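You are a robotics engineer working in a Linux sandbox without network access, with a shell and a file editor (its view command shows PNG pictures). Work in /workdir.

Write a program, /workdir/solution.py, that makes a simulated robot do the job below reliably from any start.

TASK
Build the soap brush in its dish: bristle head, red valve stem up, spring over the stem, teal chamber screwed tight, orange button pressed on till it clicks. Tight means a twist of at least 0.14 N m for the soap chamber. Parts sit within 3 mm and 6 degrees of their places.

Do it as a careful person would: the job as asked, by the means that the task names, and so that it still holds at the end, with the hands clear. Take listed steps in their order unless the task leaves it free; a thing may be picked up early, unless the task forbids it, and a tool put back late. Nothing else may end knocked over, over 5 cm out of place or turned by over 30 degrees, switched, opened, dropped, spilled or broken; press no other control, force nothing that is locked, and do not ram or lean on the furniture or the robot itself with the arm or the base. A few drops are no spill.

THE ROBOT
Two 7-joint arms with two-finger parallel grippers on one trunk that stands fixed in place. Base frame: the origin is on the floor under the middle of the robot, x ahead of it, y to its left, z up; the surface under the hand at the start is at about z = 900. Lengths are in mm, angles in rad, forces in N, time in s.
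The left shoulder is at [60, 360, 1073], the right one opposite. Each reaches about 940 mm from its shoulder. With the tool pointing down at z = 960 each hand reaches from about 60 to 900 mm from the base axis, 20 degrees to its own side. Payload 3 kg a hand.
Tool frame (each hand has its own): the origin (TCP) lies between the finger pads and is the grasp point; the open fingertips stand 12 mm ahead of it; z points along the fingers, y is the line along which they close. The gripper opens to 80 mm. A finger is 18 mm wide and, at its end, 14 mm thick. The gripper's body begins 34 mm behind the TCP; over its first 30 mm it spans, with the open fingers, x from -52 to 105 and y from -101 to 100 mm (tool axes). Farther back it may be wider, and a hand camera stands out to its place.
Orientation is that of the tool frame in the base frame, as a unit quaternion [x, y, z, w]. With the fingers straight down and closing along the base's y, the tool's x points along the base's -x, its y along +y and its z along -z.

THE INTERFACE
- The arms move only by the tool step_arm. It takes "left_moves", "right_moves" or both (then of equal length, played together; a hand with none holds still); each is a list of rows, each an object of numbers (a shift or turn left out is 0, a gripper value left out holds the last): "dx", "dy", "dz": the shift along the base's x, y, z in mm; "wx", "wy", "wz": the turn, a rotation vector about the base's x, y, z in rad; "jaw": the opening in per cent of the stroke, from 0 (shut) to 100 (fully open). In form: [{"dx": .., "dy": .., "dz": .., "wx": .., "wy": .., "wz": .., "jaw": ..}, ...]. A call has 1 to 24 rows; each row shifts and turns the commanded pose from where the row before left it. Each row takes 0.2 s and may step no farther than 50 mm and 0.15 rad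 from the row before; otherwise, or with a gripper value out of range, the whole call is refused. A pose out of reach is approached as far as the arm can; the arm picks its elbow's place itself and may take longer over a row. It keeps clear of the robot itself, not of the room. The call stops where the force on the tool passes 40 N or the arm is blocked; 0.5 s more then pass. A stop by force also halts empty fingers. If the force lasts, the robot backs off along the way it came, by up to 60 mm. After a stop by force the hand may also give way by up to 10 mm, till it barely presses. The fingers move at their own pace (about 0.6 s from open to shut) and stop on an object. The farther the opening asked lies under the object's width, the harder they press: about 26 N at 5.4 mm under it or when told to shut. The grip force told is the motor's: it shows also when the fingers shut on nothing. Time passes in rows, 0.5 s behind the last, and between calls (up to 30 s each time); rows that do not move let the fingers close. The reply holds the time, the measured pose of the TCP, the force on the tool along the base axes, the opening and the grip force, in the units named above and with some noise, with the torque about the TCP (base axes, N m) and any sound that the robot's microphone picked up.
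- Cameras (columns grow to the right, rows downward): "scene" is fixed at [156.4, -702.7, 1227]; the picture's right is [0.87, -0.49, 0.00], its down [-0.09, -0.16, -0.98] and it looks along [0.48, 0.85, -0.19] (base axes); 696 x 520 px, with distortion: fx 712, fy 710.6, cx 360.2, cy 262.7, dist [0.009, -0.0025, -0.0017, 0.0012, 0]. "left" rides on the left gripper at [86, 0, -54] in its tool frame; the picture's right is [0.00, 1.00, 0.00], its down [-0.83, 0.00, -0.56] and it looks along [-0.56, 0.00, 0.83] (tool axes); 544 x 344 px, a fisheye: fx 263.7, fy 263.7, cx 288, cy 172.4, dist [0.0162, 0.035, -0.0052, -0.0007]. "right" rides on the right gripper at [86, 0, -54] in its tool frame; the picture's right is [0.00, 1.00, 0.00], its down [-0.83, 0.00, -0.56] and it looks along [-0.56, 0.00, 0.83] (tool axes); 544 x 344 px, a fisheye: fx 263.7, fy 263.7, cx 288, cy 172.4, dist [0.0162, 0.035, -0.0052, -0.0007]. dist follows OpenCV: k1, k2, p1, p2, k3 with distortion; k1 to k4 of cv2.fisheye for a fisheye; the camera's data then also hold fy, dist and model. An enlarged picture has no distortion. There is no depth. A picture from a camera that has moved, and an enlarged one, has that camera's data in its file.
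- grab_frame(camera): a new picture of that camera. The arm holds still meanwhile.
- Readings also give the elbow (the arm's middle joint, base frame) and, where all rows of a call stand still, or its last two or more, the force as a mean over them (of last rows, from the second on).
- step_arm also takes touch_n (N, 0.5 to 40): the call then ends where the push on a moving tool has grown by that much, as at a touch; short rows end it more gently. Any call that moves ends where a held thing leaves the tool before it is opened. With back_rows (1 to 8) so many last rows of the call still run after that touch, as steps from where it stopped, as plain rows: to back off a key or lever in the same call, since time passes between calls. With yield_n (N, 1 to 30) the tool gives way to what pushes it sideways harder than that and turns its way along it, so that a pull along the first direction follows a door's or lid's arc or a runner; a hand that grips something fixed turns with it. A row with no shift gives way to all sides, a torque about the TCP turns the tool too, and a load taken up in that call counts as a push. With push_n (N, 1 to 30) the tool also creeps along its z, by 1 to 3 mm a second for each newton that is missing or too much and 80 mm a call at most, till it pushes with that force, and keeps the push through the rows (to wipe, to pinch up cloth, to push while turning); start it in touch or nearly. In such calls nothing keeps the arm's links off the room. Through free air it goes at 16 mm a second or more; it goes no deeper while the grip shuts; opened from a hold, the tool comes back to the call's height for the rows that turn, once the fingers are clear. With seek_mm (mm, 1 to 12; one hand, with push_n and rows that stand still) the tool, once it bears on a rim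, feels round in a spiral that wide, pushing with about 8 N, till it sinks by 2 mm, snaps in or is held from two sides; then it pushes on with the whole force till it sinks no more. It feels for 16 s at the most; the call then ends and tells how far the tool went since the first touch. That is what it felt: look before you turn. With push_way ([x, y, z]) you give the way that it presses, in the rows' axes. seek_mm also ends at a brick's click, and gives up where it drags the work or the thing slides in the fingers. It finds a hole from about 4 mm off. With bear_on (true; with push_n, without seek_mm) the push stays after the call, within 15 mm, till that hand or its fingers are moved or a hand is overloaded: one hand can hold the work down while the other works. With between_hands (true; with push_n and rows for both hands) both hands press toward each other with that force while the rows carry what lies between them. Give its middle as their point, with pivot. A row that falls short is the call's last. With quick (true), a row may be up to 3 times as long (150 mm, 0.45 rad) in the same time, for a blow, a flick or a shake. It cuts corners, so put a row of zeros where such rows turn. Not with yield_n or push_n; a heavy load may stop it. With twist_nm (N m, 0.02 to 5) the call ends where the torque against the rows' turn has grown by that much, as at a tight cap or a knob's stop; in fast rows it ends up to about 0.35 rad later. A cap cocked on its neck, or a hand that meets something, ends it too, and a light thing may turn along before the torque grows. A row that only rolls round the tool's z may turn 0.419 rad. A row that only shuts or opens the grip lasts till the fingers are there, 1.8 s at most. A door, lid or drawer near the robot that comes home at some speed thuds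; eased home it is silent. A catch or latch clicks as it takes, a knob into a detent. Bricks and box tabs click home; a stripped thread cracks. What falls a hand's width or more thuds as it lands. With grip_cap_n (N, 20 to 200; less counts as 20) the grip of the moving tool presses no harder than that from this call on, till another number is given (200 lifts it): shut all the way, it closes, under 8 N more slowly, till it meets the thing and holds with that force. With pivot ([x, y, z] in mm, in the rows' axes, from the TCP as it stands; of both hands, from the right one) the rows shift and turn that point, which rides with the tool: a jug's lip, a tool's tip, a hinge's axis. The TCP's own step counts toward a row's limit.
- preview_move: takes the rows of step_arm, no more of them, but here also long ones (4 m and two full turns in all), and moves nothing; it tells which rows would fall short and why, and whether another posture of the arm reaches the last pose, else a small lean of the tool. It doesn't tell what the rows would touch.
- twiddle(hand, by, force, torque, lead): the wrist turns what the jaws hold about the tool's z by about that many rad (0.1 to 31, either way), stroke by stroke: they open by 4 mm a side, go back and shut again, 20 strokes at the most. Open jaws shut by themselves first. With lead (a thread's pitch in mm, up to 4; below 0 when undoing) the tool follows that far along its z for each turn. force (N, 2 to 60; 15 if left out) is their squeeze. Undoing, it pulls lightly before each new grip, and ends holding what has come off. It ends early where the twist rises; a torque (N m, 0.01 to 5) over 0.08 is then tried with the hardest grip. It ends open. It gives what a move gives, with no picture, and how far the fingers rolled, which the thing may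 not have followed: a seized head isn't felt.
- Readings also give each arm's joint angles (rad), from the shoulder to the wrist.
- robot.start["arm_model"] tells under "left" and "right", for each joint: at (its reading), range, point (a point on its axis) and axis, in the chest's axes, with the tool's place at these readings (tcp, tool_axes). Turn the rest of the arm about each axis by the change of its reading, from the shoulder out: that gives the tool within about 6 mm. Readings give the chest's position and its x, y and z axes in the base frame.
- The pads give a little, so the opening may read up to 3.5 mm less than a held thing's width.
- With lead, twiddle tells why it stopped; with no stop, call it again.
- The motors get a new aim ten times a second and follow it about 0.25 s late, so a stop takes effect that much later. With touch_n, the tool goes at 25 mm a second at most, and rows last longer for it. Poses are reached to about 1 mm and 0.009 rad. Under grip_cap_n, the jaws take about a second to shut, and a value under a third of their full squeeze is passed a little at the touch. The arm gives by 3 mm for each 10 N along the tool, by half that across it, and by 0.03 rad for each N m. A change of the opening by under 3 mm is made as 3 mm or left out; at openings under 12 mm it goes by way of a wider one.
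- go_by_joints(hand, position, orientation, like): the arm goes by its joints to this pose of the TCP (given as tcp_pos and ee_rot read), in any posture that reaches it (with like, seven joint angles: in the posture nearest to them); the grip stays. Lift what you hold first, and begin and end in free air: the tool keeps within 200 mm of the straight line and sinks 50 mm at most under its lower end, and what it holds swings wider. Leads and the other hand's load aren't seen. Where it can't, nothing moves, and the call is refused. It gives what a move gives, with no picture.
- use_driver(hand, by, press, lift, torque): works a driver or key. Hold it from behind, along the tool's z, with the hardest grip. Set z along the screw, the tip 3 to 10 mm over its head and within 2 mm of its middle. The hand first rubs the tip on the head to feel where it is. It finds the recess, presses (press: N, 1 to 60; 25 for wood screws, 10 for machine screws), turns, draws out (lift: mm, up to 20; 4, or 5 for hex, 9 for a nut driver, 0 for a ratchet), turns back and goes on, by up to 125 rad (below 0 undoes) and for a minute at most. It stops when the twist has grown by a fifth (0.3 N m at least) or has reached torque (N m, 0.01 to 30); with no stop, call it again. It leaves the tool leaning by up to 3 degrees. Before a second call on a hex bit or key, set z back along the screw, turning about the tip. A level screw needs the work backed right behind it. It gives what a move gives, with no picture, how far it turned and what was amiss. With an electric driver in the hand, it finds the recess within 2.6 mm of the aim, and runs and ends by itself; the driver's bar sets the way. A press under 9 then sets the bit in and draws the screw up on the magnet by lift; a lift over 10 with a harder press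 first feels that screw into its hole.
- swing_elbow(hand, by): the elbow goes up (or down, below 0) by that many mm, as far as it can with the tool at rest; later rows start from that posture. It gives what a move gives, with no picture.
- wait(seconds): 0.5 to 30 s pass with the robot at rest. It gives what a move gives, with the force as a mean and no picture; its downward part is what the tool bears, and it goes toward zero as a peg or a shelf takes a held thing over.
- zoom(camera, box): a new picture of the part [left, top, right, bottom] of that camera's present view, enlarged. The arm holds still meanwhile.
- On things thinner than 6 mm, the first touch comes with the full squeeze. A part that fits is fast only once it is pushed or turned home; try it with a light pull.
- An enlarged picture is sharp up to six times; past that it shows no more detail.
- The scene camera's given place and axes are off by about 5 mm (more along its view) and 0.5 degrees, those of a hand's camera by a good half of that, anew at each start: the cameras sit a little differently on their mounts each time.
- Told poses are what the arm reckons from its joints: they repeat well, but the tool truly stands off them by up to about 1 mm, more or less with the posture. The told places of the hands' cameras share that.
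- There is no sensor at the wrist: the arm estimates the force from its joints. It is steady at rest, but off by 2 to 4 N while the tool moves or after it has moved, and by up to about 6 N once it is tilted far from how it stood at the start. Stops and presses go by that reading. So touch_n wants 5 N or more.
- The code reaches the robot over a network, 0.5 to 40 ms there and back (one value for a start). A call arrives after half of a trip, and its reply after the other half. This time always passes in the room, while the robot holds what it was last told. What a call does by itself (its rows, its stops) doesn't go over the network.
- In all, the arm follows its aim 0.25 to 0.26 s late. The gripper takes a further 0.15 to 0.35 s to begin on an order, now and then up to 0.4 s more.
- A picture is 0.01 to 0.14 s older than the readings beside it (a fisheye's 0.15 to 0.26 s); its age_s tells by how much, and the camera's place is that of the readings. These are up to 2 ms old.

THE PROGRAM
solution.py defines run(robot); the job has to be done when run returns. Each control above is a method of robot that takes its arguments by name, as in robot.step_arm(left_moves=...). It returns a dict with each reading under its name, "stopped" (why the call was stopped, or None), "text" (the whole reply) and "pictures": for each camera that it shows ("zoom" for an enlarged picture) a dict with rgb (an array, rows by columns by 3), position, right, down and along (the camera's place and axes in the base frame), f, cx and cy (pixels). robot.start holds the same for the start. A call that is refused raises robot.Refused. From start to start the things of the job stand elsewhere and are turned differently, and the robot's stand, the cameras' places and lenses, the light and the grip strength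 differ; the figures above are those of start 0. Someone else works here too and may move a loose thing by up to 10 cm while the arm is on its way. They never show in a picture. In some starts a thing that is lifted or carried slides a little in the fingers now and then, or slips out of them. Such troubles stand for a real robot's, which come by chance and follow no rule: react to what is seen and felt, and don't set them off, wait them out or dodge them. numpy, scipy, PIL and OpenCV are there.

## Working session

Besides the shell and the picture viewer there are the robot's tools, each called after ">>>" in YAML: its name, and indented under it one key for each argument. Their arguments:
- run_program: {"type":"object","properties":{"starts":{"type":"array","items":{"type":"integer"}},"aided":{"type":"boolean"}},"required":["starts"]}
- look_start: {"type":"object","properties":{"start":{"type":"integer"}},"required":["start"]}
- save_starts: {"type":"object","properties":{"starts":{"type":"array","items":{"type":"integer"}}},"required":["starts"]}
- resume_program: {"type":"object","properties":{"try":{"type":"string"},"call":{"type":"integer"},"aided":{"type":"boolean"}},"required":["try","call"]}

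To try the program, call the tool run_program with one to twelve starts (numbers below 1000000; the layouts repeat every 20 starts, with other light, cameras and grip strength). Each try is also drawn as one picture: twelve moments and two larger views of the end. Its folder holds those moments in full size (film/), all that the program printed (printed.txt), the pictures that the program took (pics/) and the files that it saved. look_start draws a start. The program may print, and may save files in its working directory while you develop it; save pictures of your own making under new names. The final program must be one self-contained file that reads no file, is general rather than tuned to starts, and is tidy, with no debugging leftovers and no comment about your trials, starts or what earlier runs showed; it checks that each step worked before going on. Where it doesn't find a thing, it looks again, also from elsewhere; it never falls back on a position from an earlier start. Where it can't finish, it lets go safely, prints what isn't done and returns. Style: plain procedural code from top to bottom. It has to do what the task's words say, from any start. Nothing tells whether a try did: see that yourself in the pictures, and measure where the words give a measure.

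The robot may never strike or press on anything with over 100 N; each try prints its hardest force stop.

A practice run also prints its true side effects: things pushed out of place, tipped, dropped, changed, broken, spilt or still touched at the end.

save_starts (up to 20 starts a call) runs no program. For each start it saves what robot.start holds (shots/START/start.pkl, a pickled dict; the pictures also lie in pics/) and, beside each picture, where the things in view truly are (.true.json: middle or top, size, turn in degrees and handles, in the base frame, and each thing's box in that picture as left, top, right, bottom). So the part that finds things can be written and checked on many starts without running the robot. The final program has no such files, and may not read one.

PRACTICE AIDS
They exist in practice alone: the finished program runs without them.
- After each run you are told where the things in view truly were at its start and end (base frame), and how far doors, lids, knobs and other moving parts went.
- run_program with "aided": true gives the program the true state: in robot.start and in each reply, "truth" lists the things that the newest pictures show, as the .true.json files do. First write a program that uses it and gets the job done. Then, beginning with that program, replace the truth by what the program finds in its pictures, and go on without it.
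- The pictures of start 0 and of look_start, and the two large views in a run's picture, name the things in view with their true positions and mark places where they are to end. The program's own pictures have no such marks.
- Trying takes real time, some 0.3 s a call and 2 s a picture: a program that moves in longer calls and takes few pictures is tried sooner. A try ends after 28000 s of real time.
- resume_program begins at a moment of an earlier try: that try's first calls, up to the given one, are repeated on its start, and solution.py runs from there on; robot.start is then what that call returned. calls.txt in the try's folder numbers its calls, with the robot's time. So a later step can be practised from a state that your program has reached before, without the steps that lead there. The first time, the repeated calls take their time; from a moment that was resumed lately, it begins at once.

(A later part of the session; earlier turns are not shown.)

View /tmp/a.png

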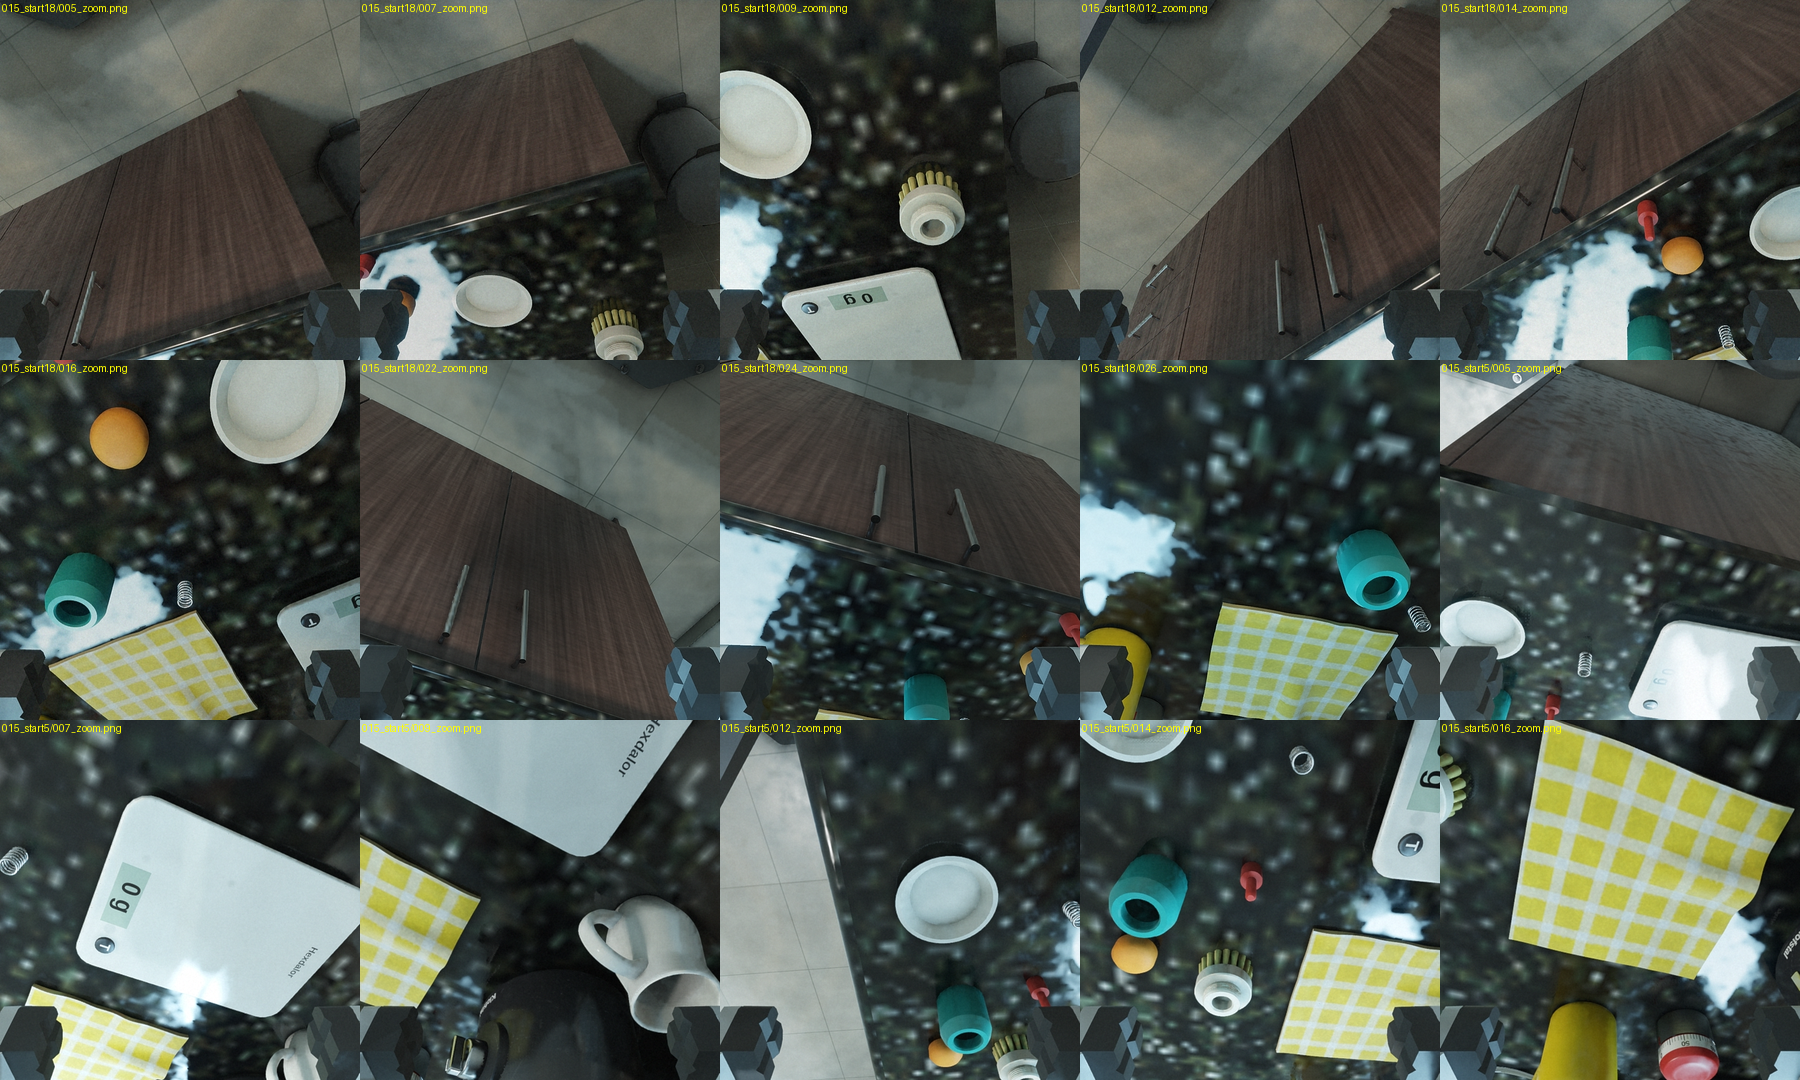

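```bash
cd /workdir && cat dev/main.py
```

```text
"""Builds the soap brush in its dish: head, valve, spring, chamber (screwed tight) and button.

Every part is round, so it is found and measured by fitting its known outline to the sharp edges in
enlarged pictures of the hands' cameras. Lengths are in mm; a pose is a 4 x 4 matrix whose origin is
the middle of the part's foot and whose z is the part's axis.
"""
import cv2
import numpy as np
from scipy.spatial import cKDTree
from scipy.spatial.transform import Rotation as Rot

TABLE = 900.0
UP = np.array([0.0, 0.0, 1.0])
SIDE = {'left': 1, 'right': -1}
MOUNT_AXES = np.array([[0, 1, 0], [-0.829, 0, -0.5592], [-0.5592, 0, 0.829]])
MOUNT_PLACE = np.array([86.0, 0.0, -54.0])

# Profiles as (radius, height over the foot, kind of edge), from the foot outward and up.
HIDDEN, SHARP, SMOOTH = 0, 1, 2
SHAPES = {
    'dish': [(0, 0, 0), (34, 0, 0), (43.1, 16, 1), (39, 16, 1), (30.5, 5, 1), (0, 5, 0)],
    'head': [(0, 0, 0), (27.9, 0, 0), (25, 21, 0), (27.05, 21, 1), (27.05, 33, 1), (26.2, 34.3, 1),
             (17.75, 34.3, 0), (17.75, 44.55, 1), (16.55, 46, 1), (10.85, 46, 1), (9.4, 44.4, 1), (9.4, 34, 0),
             (0, 34, 0)],
    'valve': [(0, 0, 0), (8, 0, 0), (8.85, 0.85, 1), (8.85, 18, 1), (4, 18, 1), (4.05, 41.9, 2), (2.5, 44, 1),
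              (0, 44, 0)],
    'spring': [(5.95, 0, 0), (7, 0, 2), (7.5, 0.5, 2), (7.5, 23.5, 2), (7, 24, 2), (6.4, 24, 2), (5.95, 23.5, 2),
               (5.95, 22.8, 0)],
    'chamber': [(19, 0, 0), (25.95, 0.2, 1), (26.05, 39.9, 1), (23.55, 46.9, 2), (20.05, 52, 1), (15.1, 52, 1),
                (14, 50.4, 1), (14, 40, 0), (19, 30, 0)],
    'button': [(0, 0, 0), (13, 0, 0), (13, 5.9, 0), (20.05, 5.9, 1), (20.05, 15.9, 2), (16.1, 20.9, 2), (9, 23, 2),
               (0, 23.5, 2)],
}
RADIUS = {name: max(r for r, _, _ in shape) for name, shape in SHAPES.items()}
HEIGHT = {name: max(z for _, z, _ in shape) for name, shape in SHAPES.items()}
GOOD_FIT = dict(dish=0.33, head=0.33, valve=0.38, spring=0.42, chamber=0.36, button=0.5)
TINT_HEIGHT = dict(dish=5, head=30, valve=12, spring=12, chamber=20, button=12)

# For each part: what it goes on, its foot's height over the counter there, and how it is gripped.
BASE = dict(head='dish', valve='head', spring='valve', chamber='head', button='chamber')
SEAT = dict(head=5, valve=39, spring=57, chamber=45, button=86)
GRIP_HEIGHT = dict(head=33, valve=35, spring=21, chamber=32, button=19)
GRIP_WIDTH = dict(head=54, valve=8, spring=15, chamber=52, button=40)
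OPENING = dict(head=76, valve=32, spring=32, chamber=74, button=60)
THREAD_TURNS, THREAD_PITCH = 2, 3.0

now = {}        # the latest readings
aim = {}        # each hand's commanded pose
offsets = {}    # how far each hand's camera sits from its told place, in tool axes
places = {}     # each part's pose where it was last seen
views = {}      # the picture in which it was last seen
built = []      # the parts that sit in the dish
sounds = []


class Trouble(Exception):
    """A step did not work out and has to be tried anew."""


# ---------------------------------------------------------------- geometry

def pose_at(place, turn=None):
    pose = np.eye(4)
    pose[:3, 3] = place
    if turn is not None:
        pose[:3, :3] = turn.as_matrix()
    return pose


def turn_of(pose):
    return Rot.from_matrix(pose[:3, :3])


def into(pose, points):
    return (points - pose[:3, 3]) @ pose[:3, :3]


def out_of(pose, points):
    return points @ pose[:3, :3].T + pose[:3, 3]


def nudged(pose, change, height=0.0):
    """The pose shifted, and turned about the point at that height on its axis, in the base's axes."""
    middle = out_of(pose, height * UP)
    return pose_at(middle + change[:3], Rot.from_rotvec(change[3:])) @ pose_at(-middle) @ pose


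def apart(a, b):
    return np.hypot(*(a[:2, 3] - b[:2, 3]))


def tilt_of(pose):
    return np.degrees(np.arccos(np.clip(pose[2, 2], -1, 1)))


def grid(*spans):
    """All points of a regular grid; each of its axes is given as (half span, step)."""
    axes = [np.linspace(-half, half, 2 * int(half / step) + 1) for half, step in spans]
    return np.stack(np.meshgrid(*axes), -1).reshape(-1, len(spans))


def solid_table(shape):
    table = np.zeros((560, 460), np.uint8)
    corners = np.array([(r, z) for r, z, _ in shape]) * 10 + [0, 10]
    cv2.fillPoly(table, [corners.round().astype(np.int32)], 1)
    return cv2.erode(table, np.ones((3, 3), np.uint8)).astype(bool)


SOLIDS = {name: solid_table(shape) for name, shape in SHAPES.items()}
MOUNT = pose_at(MOUNT_PLACE, Rot.from_matrix(MOUNT_AXES.T))


def inside(name, pose, points):
    p = into(pose, points)
    r = np.minimum(np.hypot(p[..., 0], p[..., 1]) * 10, 459).astype(int)
    return SOLIDS[name][np.clip(p[..., 2] * 10 + 10, 0, 559).astype(int), r]


def skin(name, pose, margin=0.0):
    """Points all over a part, or that far out from it."""
    a = np.linspace(0, 2 * np.pi, 16, endpoint=False)
    rings = [np.c_[(r + margin) * np.cos(a), (r + margin) * np.sin(a), z + 0 * a] for r, z, _ in SHAPES[name]]
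    return out_of(pose, np.vstack(rings))


def hand_gaps(tool, opening, points):
    """How far each point lies from the fingers, their links, the gripper's body and its camera."""
    p = into(tool, points)
    p[..., 1] = abs(p[..., 1])
    jaw = opening / 2
    boxes = [((-9, jaw + 0.8, -12), (9, jaw + 15, 12)), ((-11, jaw + 4, -34), (11, jaw + 36, -12)),
             ((-52, -1, -200), (35, 101, -34)), ((35, -1, -90), (105, 32, -38))]
    return np.min([np.maximum(low - p, p - high).max(-1) for low, high in boxes], axis=0)


# ---------------------------------------------------------------- seeing

def read_picture(raw, hand):
    """A picture with its sharp edges and with the poses of its camera and tool."""
    image = np.sqrt(raw['rgb'].astype(np.float32) + 6)
    slopes = []
    for width in (0.9, 2.5):
        soft = cv2.GaussianBlur(image, (0, 0), width)
        slopes.append((cv2.Sobel(soft, cv2.CV_32F, 1, 0) + 1j * cv2.Sobel(soft, cv2.CV_32F, 0, 1)) / 8)
    fine, coarse = (np.linalg.norm(s, axis=2).astype(np.float32) for s in slopes)
    angle = np.angle((slopes[0] ** 2).sum(2)).astype(np.float32)
    v, u = np.indices(fine.shape, np.float32)
    du, dv = np.cos(angle / 2), np.sin(angle / 2)
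    ahead, behind = (cv2.remap(fine, u + k * du, v + k * dv, cv2.INTER_LINEAR) for k in (1, -1))
    sharp = np.maximum(fine - 1.25 * coarse, 0)
    grain = 3 * np.percentile(fine, 20) + 0.02
    weight = ((fine >= ahead) & (fine > behind)) * sharp ** 2 / (sharp ** 2 + grain ** 2)
    weight[:3] = weight[-3:] = weight[:, :3] = weight[:, -3:] = 0
    strong = weight > 0.3
    shift = (ahead - behind)[strong] / (2 * (2 * fine - ahead - behind)[strong])
    edges = np.c_[u[strong] + shift * du[strong], v[strong] + shift * dv[strong],
                  3 * np.cos(angle[strong]), 3 * np.sin(angle[strong])]
    told = pose_at(raw['position'], Rot.from_matrix(np.array([raw['right'], raw['down'], raw['along']]).T))
    tool = told @ np.linalg.inv(MOUNT)
    return dict(rgb=raw['rgb'], f=raw['f'], centre=np.array([raw['cx'], raw['cy']]), tool=tool,
                camera=tool @ pose_at(offsets.get(hand, 0)) @ MOUNT, opening=now[hand + '_opening'],
                field=np.dstack([weight * np.cos(angle), weight * np.sin(angle)]).astype(np.float32),
                edges=edges, weights=weight[strong], tree=cKDTree(edges), cache={})


def project(pic, points):
    p = into(pic['camera'], points)
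    return pic['centre'] + pic['f'] * p[..., :2] / np.maximum(p[..., 2:], 1)


def in_view(pic, pixels):
    return ((pixels > 3) & (pixels < np.array(pic['rgb'].shape[1::-1]) - 4)).all(-1)


def values_at(pic, image, points):
    pixels = project(pic, points)
    shown = in_view(pic, pixels)
    u, v = np.moveaxis((pixels * shown[..., None]).astype(int), -1, 0)
    return image[v, u] * shown


def tint(pic, name):
    """Where the picture has the part's colour (for the spring: its dense, sharp edges), from 0 to 1."""
    if name not in pic['cache']:
        r, g, b = np.moveaxis(cv2.blur(pic['rgb'], (3, 3)).astype(np.float32) + 5, 2, 0)
        if name == 'spring':
            mask = cv2.blur(np.linalg.norm(pic['field'], axis=2), (15, 15)) > 0.11
        elif name == 'valve':
            mask = (r > 1.35 * g) & (r > 1.3 * b) & (g < 1.5 * b)
        elif name == 'button':
            mask = (r > 1.1 * g) & (g > 1.25 * b)
        elif name == 'chamber':
            mask = (g > 1.4 * r) & (b > 1.4 * r)
        else:
            mask = (g > 60) & (r > 0.65 * g) & (r < 1.2 * g) & (b > 0.7 * g)
        pic['cache'][name] = cv2.blur(mask.astype(np.float32), (7, 7))
    return pic['cache'][name]


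def outline(name, eye, spacing):
    """Points and directions of the edges that a part shows to an eye, all in the part's own frame."""
    shape = np.array(SHAPES[name], float)
    away, side = np.hypot(*eye[:2]) + 1e-6, np.arctan2(eye[1], eye[0])
    normals = np.diff(shape[:, 1::-1], axis=0) * [1, -1]
    lines = []
    for k, (r, z, kind) in enumerate(shape):
        if kind == HIDDEN or r == 0:
            continue
        a = side + np.linspace(0, 2 * np.pi, int(2 * np.pi * r / spacing) + 4, endpoint=False)
        if kind == SMOOTH:
            facing = normals[k - 1:k + 1] @ [away * np.cos(a - side) - r, np.full_like(a, eye[2] - z)]
            a = a[facing[0] * facing[1] < 0]
        lines.append(np.c_[r * np.cos(a), r * np.sin(a), z + 0 * a, -np.sin(a), np.cos(a), 0 * a])
        if shape[k + 1, 2] == HIDDEN or normals[k, 0] <= 0:
            continue
        graze = (r - normals[k, 1] * (eye[2] - z) / normals[k, 0]) / away
        if abs(graze) < 1:
            for a in side + np.arccos(graze) * np.array([1, -1]):
                start, end = np.c_[shape[k:k + 2, :1] * [np.cos(a), np.sin(a)], shape[k:k + 2, 1]]
                length = np.linalg.norm(end - start)
                count = int(length / spacing + 0.5)
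                t = (np.arange(count)[:, None] + 0.5) / max(count, 1)
                lines.append(np.c_[start + t * (end - start), 0 * t + (end - start) / length])
    lines = np.vstack(lines)
    return lines[:, :3], lines[:, 3:]


def seen_outline(pic, name, pose, spacing):
    """The points of a part's outline that nothing hides, and the outline's normals in the picture."""
    eye = pic['camera'][:3, 3]
    points, ways = outline(name, into(pose, eye), spacing)
    points, ways = out_of(pose, points), ways @ pose[:3, :3].T
    rays = (eye - points) / np.linalg.norm(eye - points, axis=1, keepdims=True)
    trail = points[:, None] + np.r_[np.arange(0.7, 6, 0.6), np.arange(6, 80, 2.0)][:, None] * rays[:, None]
    hidden = np.zeros(trail.shape[:2], bool)
    for other, other_pose in {**places, name: pose}.items():
        if np.linalg.norm(other_pose[:3, 3] - pose[:3, 3]) < 130:
            hidden |= inside(other, other_pose, trail)
    trail = points[:, None] + np.linspace(0.01, 0.8, 40)[:, None] * (eye - points)[:, None]
    behind_hand = (hand_gaps(pic['tool'], pic['opening'], trail) < 0) & (into(pic['tool'], trail)[..., 0] < 35)
    pixels = project(pic, points)
    seen = ~hidden.any(1) & ~behind_hand.any(1) & in_view(pic, pixels)
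    along = project(pic, points + 0.01 * ways) - pixels
    normals = along[:, ::-1] * [1, -1] / (np.linalg.norm(along, axis=1, keepdims=True) + 1e-12)
    return points[seen], normals[seen]


def doubled(normals):
    """Directions with their angles doubled, so that opposite ones are alike."""
    return np.c_[normals[:, 0] ** 2 - normals[:, 1] ** 2, 2 * normals[:, 0] * normals[:, 1]]


def slide(pic, name, pose, shifts, blur):
    """The pose after the shift that lays its outline best on edges of like direction, and the score."""
    points, normals = seen_outline(pic, name, pose, min(blur, RADIUS[name] / 5))
    if len(points) < 15:
        return pose, 0.0
    if blur not in pic['cache']:
        field = cv2.GaussianBlur(pic['field'], (0, 0), blur) * blur * 2.5
        pic['cache'][blur] = field / np.maximum(np.linalg.norm(field, axis=2, keepdims=True), 1)
    scores = []
    for some in np.array_split(shifts, len(shifts) // 2000 + 1):
        pixels = project(pic, points + some[:, None]).astype(np.float32)
        found = cv2.remap(pic['cache'][blur], pixels, None, cv2.INTER_LINEAR)
        scores.extend(np.einsum('spk,pk->s', found, doubled(normals)) / len(points))
    return pose_at(shifts[np.argmax(scores)]) @ pose, max(scores)


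def refine(pic, name, pose, slack):
    """Fits a pose to the edges; slack is the doubt about its shifts and turns. Also gives the fit's quality."""
    change, middle = np.zeros(6), HEIGHT[name] / 2
    prior = 1 / np.square(slack)
    for reach in (2.5, 2.0, 1.5, 1.2, 1.2):
        trial = nudged(pose, change, middle)
        points, normals = seen_outline(pic, name, trial, 1.0)
        if len(points) < 30:
            return pose, 0.0
        own, pixels = into(trial, points), project(pic, points)
        distance, nearest = pic['tree'].query(np.c_[pixels, 3 * doubled(normals)])
        trust = pic['weights'][nearest] * np.exp(-0.5 * (distance / reach) ** 2)
        misses = ((pic['edges'][nearest, :2] - pixels) * normals).sum(1)
        slopes = np.array([((project(pic, out_of(nudged(pose, change + step, middle), own)) - pixels) * normals).sum(1)
                           for step in np.eye(6) * 1e-3]) / 1e-3
        change += np.linalg.solve(slopes * trust @ slopes.T + np.diag(prior), slopes * trust @ misses - prior * change)
    return nudged(pose, change, middle), trust.mean()


def view_shifts(pic, pose, across, along):
    """Shifts across and along the line of sight; each is given as (half span, step)."""
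    ray = pose[:3, 3] + 15 * UP - pic['camera'][:3, 3]
    ray /= np.linalg.norm(ray)
    down = np.cross(ray, pic['camera'][:3, 0])
    down /= np.linalg.norm(down)
    return grid(across, across, along) @ [np.cross(down, ray), down, ray]


def fit_upright(pic, name, guess, span, rise=0.0):
    """Fits an upright part within span of the guess and within rise of its height."""
    if rise:
        pose, _ = slide(pic, name, guess, view_shifts(pic, guess, (span, 0.8), (1.3 * rise, 2)), 3.0)
        pose, _ = slide(pic, name, pose, view_shifts(pic, pose, (1, 0.25), (2, 0.5)), 1.2)
    else:
        pose, _ = slide(pic, name, guess, grid((span, 0.7), (span, 0.7), (0, 1)), 3.0)
        pose, _ = slide(pic, name, pose, grid((1.2, 0.2), (1.2, 0.2), (0, 1)), 1.2)
    return refine(pic, name, pose, [2, 2, rise or 0.05, 1e-4, 1e-4, 1e-4])


def fit_held(pic, name, guess):
    """Fits the part in the fingers, which may have slid or turned a little since it was last seen."""
    pose, _ = slide(pic, name, guess, grid((1.4, 0.35), (0.7, 0.35), (0.7, 0.35)) @ pic['tool'][:3, :3].T, 2.0)
    best = refine(pic, name, pose, [0.5, 0.5, 0.5, 0.01, 0.01, 1e-4])
    if best[1] > GOOD_FIT[name] + 0.12:
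        return best
    for swing in np.radians([0, -4, 4, -8, 8, -12, 12, -16, 16]):
        pose = nudged(guess, np.r_[0, 0, 0, swing * pic['tool'][:3, 1]], GRIP_HEIGHT[name])
< truncated lines 317-484 >
...ose_at(place - back * way, tool_turn(yaw)), height)
    while stretch(hand, tool) > 700:
        toward = (shoulder(hand) - tool[:3, 3]) * [1, 1, 0]
        tool = pose_at(5 * toward / np.linalg.norm(toward)) @ tool
    return tool


def note_place(name, pose, pic):
    """Keeps a part's new place; whatever is built on the dish has gone along with it."""
    stack = ['dish'] + built
    if name in stack and name in places:
        shift = (pose[:3, 3] - places[name][:3, 3]) * [1, 1, 0]
        if np.linalg.norm(shift) > 5:
            places.update({other: pose_at(shift) @ places[other] for other in stack})
    places[name], views[name] = pose, pic


def search(names, around, wrong=()):
    """Searches the counter patch by patch, from several sides, till it has seen the named parts."""
    best = {name: 0.0 for name in names}
    for swing in (0.0, -1.2, 0.9, -2.2):
        hand = nearest_hand(around)
        yaw = bearing(hand, around) + SIDE[hand] * swing
        set_jaw(hand, 80) if now[hand + '_grip_force'] < 5 else None
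        travel(hand, lookout(hand, around, yaw, TABLE + 240, back=90))
        patches = [around + shift for shift in grid((280, 140), (280, 140), (0, 1))]
        patches = [p for p in patches if into(tool_pose(hand) @ MOUNT, p)[2] > 0.8 * np.linalg.norm(p - (tool_pose(hand) @ MOUNT)[:3, 3])]
        while patches:
            wanted = [name for name in names if best[name] < GOOD_FIT[name] + 0.12]
            if not wanted:
                return
            middle = np.mean([around] + [places[name][:3, 3] for name in names if name not in wanted], axis=0)
            patch = patches.pop(int(np.argmin([np.linalg.norm(p - middle) for p in patches])))
            pic = snap(hand, patch + grid((100, 100), (100, 100), (0, 1)) + 15 * UP)
            for name in wanted:
                pose, quality = spot(pic, name, wrong)
                if quality > max(best[name], GOOD_FIT[name]):
                    best[name] = quality
                    note_place(name, raised(pose, TABLE), pic)
        if all(best.values()):
            return
    raise Trouble('cannot see the ' + ', '.join(name for name in names if not best[name]))


def look_at(hand, name, span=15.0, rise=0.0):
    """Measures a standing part from where the hand is; tells whether it is about where it was."""
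    pic = snap(hand, skin(name, places[name], span + 4))
    pose, quality = fit_upright(pic, name, places[name], span, rise)
    if quality > GOOD_FIT[name]:
        note_place(name, pose, pic)
    return quality > GOOD_FIT[name]


def find_again(name):
    lost = 'dish' if name in built else name
    search([lost], raised(places[lost], TABLE)[:3, 3])
    raise Trouble(f'the {lost} was not where it had been seen')


def calibrate(hand):
    """Finds the camera's true place on the hand: seen from all sides, the dish has to stay where it is."""
    height = max([TABLE + 100] + [top_of(name) + 30 for name in built])
    rows, seen = [], []
    for swing in (0.7, -0.7, -2.0):
        place = places['dish'][:3, 3]
        travel(hand, lookout(hand, place, bearing(hand, place) + SIDE[hand] * swing, height))
        if not look_at(hand, 'dish', 15, rise=8):
            find_again('dish')
        rows.append(np.c_[np.eye(3)[:, :2], -views['dish']['tool'][:3, :3]])
        seen.append(places['dish'][:3, 3] - TABLE * UP)
        places['dish'] = raised(places['dish'], TABLE)
    rows, seen = np.vstack(rows), np.concatenate(seen)
    answer = np.linalg.lstsq(rows, seen, rcond=None)[0]
    if abs(rows @ answer - seen).max() > 1.0:
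        raise Trouble('the dish moved while it was being measured')
    offsets[hand] = answer[2:]
    places['dish'] = pose_at([*answer[:2], TABLE])


# ---------------------------------------------------------------- handling

def room(tool, opening, ignored):
    """The least gap between the hand and the counter or the parts that stand about."""
    points = [skin(name, pose) for name, pose in places.items() if name not in ignored and apart(pose, tool) < 200]
    body = out_of(tool, np.array([[-52, 0, -34], [105, 0, -38]]))[:, 2].min() - TABLE - 18
    return min([body] + [hand_gaps(tool, opening, p).min() for p in points])


def clutter(name, tool, opening):
    """How much of the counter under the fingertips looked bright, and so may be covered by something."""
    tips = grid((12, 4), (8, 4), (0, 1)) + [0, opening / 2 + 9, 0]
    tips = out_of(tool, np.vstack([tips, -tips])) * [1, 1, 0] + (TABLE + 6) * UP
    return (values_at(views[name], views[name]['rgb'][..., 1], tips) > 110).mean()


def yaws_for(hand, place):
    return middle_yaw(hand, place) + np.radians(np.arange(-150, 151, 15))


def strain(hand, tool, opening, ignored):
    """How ill a pose suits the arm and the things around it; over 100 it won't do."""
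    far = max(stretch(hand, tool), stretch(hand, pose_at(50 * UP) @ tool))
    gap = room(tool, opening, ignored)
    off = abs(wrapped(yaw_of(hand, tool) - bearing(hand, tool[:3, 3])))
    return 100 * (far > 708) + max(far - 670, 0) / 8 + 100 * (gap < 2) + max(14 - gap, 0) + off


def plan_release(hand, name, lean):
    place = places[BASE[name]][:3, 3] * [1, 1, 0] + (TABLE + SEAT[name] + GRIP_HEIGHT[name]) * UP
    tools = [pose_at(place, tool_turn(yaw, lean)) for yaw in yaws_for(hand, place)]
    costs = [strain(hand, tool, OPENING[name], [name, 'dish'] + built) for tool in tools]
    return min(costs), tools[int(np.argmin(costs))]


def plan_grasp(name, barred):
    """The hand, lean and tool pose that suit best both for taking the part and for putting it in."""
    place = out_of(places[name], GRIP_HEIGHT[name] * UP)
    plans = []
    for lean in np.radians([0, 8, -8, 15, -15, 22, -22, -30]):
        for hand in SIDE:
            fixed = 25 * abs(lean) + 3 * (hand not in offsets) + 2 * (aim[hand][2, 3] > 1200)
            if plans and fixed > min(plan[0] for plan in plans):
                continue
            fixed += plan_release(hand, name, lean)[0]
            for yaw in yaws_for(hand, place):
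                tool = pose_at(place, tool_turn(yaw, lean))
                cost = fixed + strain(hand, tool, OPENING[name], [name])
                cost += 12 * clutter(name, tool, OPENING[name]) * (place[2] < TABLE + 32)
                cost += sum(20 * np.cos(yaw - bad) ** 2 for bad in barred)
                plans.append((cost, hand, lean, tool))
    cost, hand, lean, tool = min(plans, key=lambda plan: plan[0])
    if cost > 100:
        raise Trouble(f'no hand can get at the {name}')
    return hand, lean, tool


def holds(hand, name):
    return -4.5 < now[hand + '_opening'] - GRIP_WIDTH[name] < 2


def pick(name, barred):
    """Takes a standing part. Gives the hand, its lean and the part's pose in the tool's frame."""
    hand, lean, tool = plan_grasp(name, barred)
    if hand not in offsets:
        calibrate(hand)
    set_jaw(hand, OPENING[name])
    above = (HEIGHT[name] - GRIP_HEIGHT[name] + 30) * UP
    travel(hand, pose_at(above) @ tool)
    if not look_at(hand, name):
        find_again(name)
    tool[:3, 3] = out_of(places[name], GRIP_HEIGHT[name] * UP)
    move(hand, pose_at(above - 10 * UP) @ tool)
    if move(hand, tool, step=5, touch=7) and aim[hand][2, 3] > tool[2, 3] + 2:
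        barred.append(yaw_of(hand, tool))
        raise Trouble(f'the fingers met something beside the {name}')
    set_jaw(hand, 0)
    if not holds(hand, name):
        raise Trouble(f'the fingers did not close on the {name}')
    held = np.linalg.inv(tool_pose(hand)) @ places[name]
    held[:3, 3] -= [0, out_of(held, GRIP_HEIGHT[name] * UP)[1], 0]
    return hand, lean, held


def aligned(held, tool, foot):
    """The tool's pose, turned as little as can be, that has the held part upright with its foot there."""
    axis = (tool @ held)[:3, 2]
    turned = pose_at(0, Rot.align_vectors([UP], [axis])[0]) @ tool
    return pose_at(foot - (turned @ held)[:3, 3]) @ turned


def put(hand, name, lean, held):
    """Carries the held part to the brush and lowers it into its place; it is still held afterwards."""
    base = BASE[name]
    hover = max(top_of(other) for other in ['dish'] + built) + 22
    for _ in range(6):
        tool = aligned(held, plan_release(hand, name, lean)[1], raised(places[base], hover)[:3, 3])
        travel(hand, tool, hanging=tool[2, 3] - hover)
        places[name] = tool_pose(hand) @ held
        pic = snap(hand, np.vstack([skin(name, places[name], 4), skin(base, places[base], 6)]))
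        places[name], quality = fit_held(pic, name, pic['tool'] @ held)
        if quality > GOOD_FIT[name]:
            held = np.linalg.inv(pic['tool']) @ places[name]
        target, quality = fit_upright(pic, base, places[base], 12)
        if quality < GOOD_FIT[base]:
            del places[name]
            search(['dish'], places['dish'][:3, 3])
            continue
        moved = apart(target, places[base])
        note_place(base, target, pic)
        if moved > 5:
            continue
        seat = aligned(held, tool, raised(target, TABLE + SEAT[name])[:3, 3])
        move(hand, pose_at((hover - 17 - TABLE - SEAT[name]) * UP) @ seat)
        move(hand, pose_at(-3 * UP) @ seat, step=3, touch=6)
        places[name] = tool_pose(hand) @ held
        if places[name][2, 3] < TABLE + SEAT[name] + (8 if name == 'button' else 2.5):
            return
        move(hand, raised(aim[hand], tool[2, 3]))
    raise Trouble(f'the {name} does not go in')


def let_go(hand, name):
    set_jaw(hand, OPENING[name])
    move(hand, raised(aim[hand], top_of(name) + 28))


def grip_chamber(hand, yaw, height=32):
    tool = pose_at(out_of(places['chamber'], height * UP), tool_turn(yaw))
    set_jaw(hand, OPENING['chamber'])
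    travel(hand, raised(tool, top_of(built[-1]) + 18))
    if move(hand, tool, step=5, touch=7) and aim[hand][2, 3] > tool[2, 3] + 2:
        raise Trouble('the fingers met something beside the chamber')
    set_jaw(hand, 0)
    if not holds(hand, 'chamber'):
        raise Trouble('the fingers did not close on the chamber')


def upright_hand():
    place = places['dish'][:3, 3]
    hand = min(SIDE, key=lambda h: max(stretch(h, pose_at(place + 110 * UP, tool_turn(0))), 660) + 20 * (aim[h][2, 3] > 1200))
    if hand not in offsets:
        calibrate(hand)
    return hand


def inspect(hand, name, rise=0.0):
    """Goes to look at a part of the brush."""
    place = places[name][:3, 3]
    height = max(top_of(other) for other in ['dish'] + built) + 28
    if apart(aim[hand], places[name]) > 20 or abs(aim[hand][2, 3] - height) > 15:
        travel(hand, lookout(hand, place, bearing(hand, place), height))
    if not look_at(hand, name, 12, rise):
        find_again(name)


def screw():
    """Screws the chamber down, pressing the head into the dish so that it does not turn along."""
    hand = upright_hand()
    inspect(hand, 'chamber', rise=4)
    left = (places['chamber'][2, 3] - TABLE - SEAT['chamber']) / THREAD_PITCH + THREAD_TURNS
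    start = middle_yaw(hand, places['chamber'][:3, 3]) + 2.3
    grip_chamber(hand, start)
    stops = 0
    for stroke in range(8):
        if left > 0.3:
            angle = min(4.4, (left - 0.1) * 2 * np.pi)
            play(hand, [{}] * 3 + [dict(wz=-angle / 20)] * 20, push_n=10)
            left -= angle / (2 * np.pi)
        else:
            while stops < 2 and yaw_of(hand, aim[hand]) > start - 3.2:
                play(hand, [{}] * 5, push_n=25)
                stopped = play(hand, [dict(wz=-0.05)] * 24, push_n=25, twist_nm=0.22)
                stops = stops + 1 if stopped else 0
        play(hand, [{}] * 5, push_n=1)
        set_jaw(hand, OPENING['chamber'])
        if stops == 2:
            break
        move(hand, pose_at(aim[hand][:3, 3], tool_turn(start)))
        set_jaw(hand, 0)
    let_go(hand, 'chamber')
    inspect(hand, 'chamber', rise=8)
    if stops < 2 or places['chamber'][2, 3] > TABLE + SEAT['chamber'] - THREAD_TURNS * THREAD_PITCH + 1.5:
        raise Trouble('the chamber is not tight')


def centre():
    """Sets the brush back into the dish's middle where it has crept away from there."""
    hand = upright_hand()
    for _ in range(3):
        inspect(hand, 'dish')
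        inspect(hand, 'chamber')
        shift = (places['dish'][:3, 3] - places['chamber'][:3, 3]) * [1, 1, 0]
        if np.linalg.norm(shift) < 1.3:
            return
        grip_chamber(hand, bearing(hand, places['dish'][:3, 3]), 42 if 'button' in built else 32)
        goal = pose_at(shift) @ aim[hand]
        move(hand, pose_at(3 * UP) @ aim[hand])
        move(hand, pose_at(3 * UP) @ goal)
        move(hand, pose_at(-4 * UP) @ goal, step=2, touch=6)
        for name in built:
            places[name] = pose_at(shift) @ places[name]
        let_go(hand, built[-1])
    raise Trouble('the brush is off the middle of its dish')


def press():
    """Presses the button home with the shut fingertips."""
    hand = upright_hand()
    inspect(hand, 'button', rise=4)
    place = places['button'][:3, 3]
    tool = pose_at(raised(places['button'], TABLE + SEAT['button'] + HEIGHT['button'] + 12)[:3, 3], tool_turn(bearing(hand, place)))
    travel(hand, pose_at(14 * UP) @ tool)
    set_jaw(hand, 0)
    for force in (6, 12, 20):
        move(hand, pose_at(-8 * UP) @ tool, step=1.5, touch=force)
        move(hand, pose_at(14 * UP) @ tool)
        if any('snap' in sound for sound in sounds):
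            return
    raise Trouble('the button did not click')


def install(name, barred):
    hand, lean, held = pick(name, barred)
    put(hand, name, lean, held)
    let_go(hand, name)
    built.append(name)
    if not look_at(hand, name, 8, rise=0 if name == 'spring' else 5):
        built.pop()
        raise Trouble(f'the {name} is not in its place')


def persist(step, *arguments):
    for attempt in range(6):
        try:
            return step(*arguments)
        except Trouble as trouble:
            print(f'Trying again: {trouble}.')
            for hand in SIDE:
                if aim[hand][2, 3] < TABLE + 130:
                    set_jaw(hand, 80)
                    move(hand, raised(aim[hand], TABLE + 135))
    raise Trouble(f'gave up on {step.__name__}{arguments}')


def run(robot):
    now.update(robot.start, robot=robot)
    aim.update({hand: tool_pose(hand) for hand in SIDE})
    ahead = raised((aim['left'] + aim['right']) / 2, TABLE)[:3, 3] + [30, 0, 0]
    try:
        persist(search, list(SHAPES), ahead)
        for name in BASE:
            persist(install, name, [])
            if name == 'chamber':
                persist(screw)
                persist(centre)
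        if not any('snap' in sound for sound in sounds):
            persist(press)
        persist(centre)
        print('The brush is built.')
    except Trouble as trouble:
        print(f'Not done: {trouble}.')
    for hand in SIDE:
        if aim[hand][2, 3] < TABLE + 200:
            move(hand, lookout(hand, aim[hand][:3, 3], yaw_of(hand, aim[hand]), TABLE + 250))
```

```bash
cd /workdir && cat dev/wrap.py dev/rp.py; ls runs/016_start1 runs/016_start1/pics | head -150
```

```text
# ================= development logging =================
import time as _time, pickle as _pickle
np.set_printoptions(precision=1, suppress=True, linewidth=200)
_N = dict(dish='brush dish', head='bristle head', valve='brush valve', spring='valve spring', chamber='soap chamber', button='push button')
_T, _S, _LOG = {}, dict(n=0, last=''), []
def _tr(n):
    t = _T.get(_N[n])
    return f"[{t['centre'][0]:.0f} {t['centre'][1]:.0f} {t['foot_top_z'][0]:.0f}-{t['foot_top_z'][1]:.0f} t{t['tilt']}]" if t else '?'
_call = call
def call(name, **kw):
    r = _call(name, **kw); _S['n'] += 1
    if name == 'zoom':
        _T.update({t['name']: t for t in r.get('truth', [])})
        return r
    h = 'left' if 'left_moves' in kw or kw.get('hand') == 'left' else 'right'
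    rows = kw.get(h + '_moves', [])
    opts = {k: v for k, v in kw.items() if not k.endswith('moves')}
    tp = tool_pose(h)
    print(f"  {_S['n']:3d} t{r['clock']:.0f} {h[0]} n{len(rows)} {opts or ''} {np.array(r[h+'_tcp_pos'])} yaw{np.degrees(yaw_of(h, tp)):.0f} lean{180 - tilt_of(tp):.1f} o{r[h+'_opening']} F{np.array(r[h+'_ft_force'])} Tz{r[h+'_wrist_torque'][2]}",
          ('STOP ' + r['stopped'][:110]) if r['stopped'] else '', ('HEARD ' + str(r['heard'])) if r.get('heard') else '')
    return r
def _fitlog(f):
    def g(pic, name, *a, **k):
        t0 = _time.process_time(); before = {n: p.copy() for n, p in places.items()}
        out = f(pic, name, *a, **k); pose, q = out[:2]
        if pose is not None and (f.__name__ != 'spot' or q > 0.3):
            mid = out_of(pose, HEIGHT[name] / 2 * UP)
            extra = f"held {(np.linalg.inv(pic['tool']) @ pose)[:3, 3]} guess {(np.linalg.inv(pic['tool']) @ a[0])[:3, 3]}" if f.__name__ == 'fit_held' else ''
            print(f"  {_S['n']:3d}   {f.__name__} {name} q{q:.2f} [{mid[0]:.1f} {mid[1]:.1f} {pose[2, 3]:.1f} t{tilt_of(pose):.1f}] true {_tr(name)} {extra} {_time.process_time() - t0:.1f}s")
        _LOG.append(dict(n=_S['n'], f=f.__name__, name=name, args=a, kw=k, pose=pose, q=q, places=before, built=list(built), camera=pic['camera'], tool=pic['tool'], opening=pic['opening'], truth=dict(_T)))
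        return out
    return g
for _f in ('fit_upright', 'fit_held', 'spot', 'fit_loose'):
    if _f in globals(): globals()[_f] = _fitlog(globals()[_f])
def _steplog(f):
    def g(*a, **k):
        print('>>', f.__name__, *[x for x in a if isinstance(x, (str, float))])
        out = f(*a, **k)
        if f.__name__ == 'calibrate': print('   offsets', offsets)
        return out
    g.__name__ = f.__name__
    return g
for _f in ('search', 'calibrate', 'pick', 'put', 'screw', 'centre', 'press', 'stand_up'):
    if _f in globals(): globals()[_f] = _steplog(globals()[_f])
_run = run
def run(robot):
    try:
        _run(robot)
    finally:
        _pickle.dump(_LOG, open('fits.pkl', 'wb'))
        print('CPU', _time.process_time(), 'SOUNDS', sounds)
        print('END', ' '.join(n + _tr(n) for n in _N))
"""replay helpers: load fits of a run"""
import sys, json, pickle, glob, numpy as np, cv2
sys.path.insert(0,'dev')
import main as M
np.set_printoptions(precision=2,suppress=True,linewidth=200)
NAMES = dict(dish='brush dish', head='bristle head', valve='brush valve', spring='valve spring', chamber='soap chamber', button='push button')
def fits(d): 
    L=pickle.load(open(d+'/fits.pkl','rb'))
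    for l in L: l['dir']=d
    return L
def pic_of(l):
    f=f"{l['dir']}/pics/{l['n']:03d}_zoom.png"; raw=json.load(open(f[:-3]+'json')); raw['rgb']=cv2.imread(f)[:,:,::-1].copy()
    M.now['left_opening']=l['opening']; pic=M.read_picture(raw,'left'); pic['camera']=l['camera']
    M.places.clear(); M.places.update(l['places']); M.built[:]=l['built']
    return pic
def draw(pic, name, pose, scale=3, crop=True):
    im = cv2.resize(pic['rgb'][:, :, ::-1], None, fx=scale, fy=scale, interpolation=cv2.INTER_CUBIC)
    P, N = M.seen_outline(pic, name, pose, 1.0)
    if not len(P): return im
    px=M.project(pic,P); d,i=pic['tree'].query(np.c_[px,3*M.doubled(N)]); t=pic['weights'][i]*np.exp(-.5*(d/1.2)**2)
    for (u, v), w in zip(px, t):
        cv2.circle(im, (int((u + .5) * scale * 4), int((v + .5) * scale * 4)), 8, (0, 255, 0) if w > .3 else (255, 0, 255), -1, cv2.LINE_AA, 2)
    if crop:
        a=px*scale; c=(a.min(0)+a.max(0))/2; h=(a.max(0)-a.min(0)).max()/2+20*scale
        im=cv2.getRectSubPix(im,(int(2*h),int(2*h)),tuple(map(float,c)))
    return im
def sheet(ims, out='/tmp/a.png', cols=4, size=420, labels=None):
    cols=min(cols,len(ims))
    W = np.zeros((size * ((len(ims) + cols - 1) // cols), size * cols, 3), np.uint8)
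    for k, im in enumerate(ims):
        t = cv2.resize(im, (size, size), interpolation=cv2.INTER_AREA if im.shape[0]>size else cv2.INTER_CUBIC)
        if labels: cv2.putText(t, labels[k], (3, 14), cv2.FONT_HERSHEY_SIMPLEX, .45, (0, 255, 255), 1)
        W[k // cols * size:(k // cols + 1) * size, k % cols * size:(k % cols + 1) * size] = t
    cv2.imwrite(out, W)
if __name__=='__main__':
    ims=[];lab=[]
    for a in sys.argv[1:]:
        if a.startswith('runs'): L=fits(a); continue
        n,_,name=a.partition(':'); crop=not n.endswith('f'); n=int(n.rstrip('f'))
        for l in L:
            if l['n']==n and l['pose'] is not None and (not name or l['name']==name):
                ims.append(draw(pic_of(l),l['name'],l['pose'],crop=crop)); lab.append(f"{l['dir'][5:]} {n} {l['name']} {l['q']:.2f}")
    sheet(ims,labels=lab)
runs/016_start1:
calls.txt
film
film.png
fits.pkl
pics
printed.txt
solution.py

runs/016_start1/pics:
000_left.json
000_left.png
000_right.json
000_right.png
000_scene.json
000_scene.png
003_zoom.json
003_zoom.png
004_zoom.json
004_zoom.png
006_zoom.json
006_zoom.png
007_zoom.json
007_zoom.png
008_zoom.json
008_zoom.png
010_zoom.json
010_zoom.png
011_zoom.json
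011_zoom.png
012_zoom.json
012_zoom.png
014_zoom.json
014_zoom.png
015_zoom.json
015_zoom.png
016_zoom.json
016_zoom.png
018_zoom.json
018_zoom.png
019_zoom.json
019_zoom.png
020_zoom.json
020_zoom.png
023_zoom.json
023_zoom.png
024_zoom.json
024_zoom.png
025_zoom.json
025_zoom.png
028_zoom.json
028_zoom.png
030_zoom.json
030_zoom.png
033_zoom.json
033_zoom.png
038_zoom.json
038_zoom.png
046_zoom.json
046_zoom.png
052_zoom.json
052_zoom.png
057_zoom.json
057_zoom.png
064_zoom.json
064_zoom.png
070_zoom.json
070_zoom.png
074_zoom.json
074_zoom.png
079_zoom.json
079_zoom.png
083_zoom.json
083_zoom.png
088_zoom.json
088_zoom.png
093_zoom.json
093_zoom.png
098_zoom.json
098_zoom.png
102_zoom.json
102_zoom.png
107_zoom.json
107_zoom.png
112_zoom.json
112_zoom.png
116_zoom.json
116_zoom.png
121_zoom.json
121_zoom.png
126_zoom.json
126_zoom.png
```

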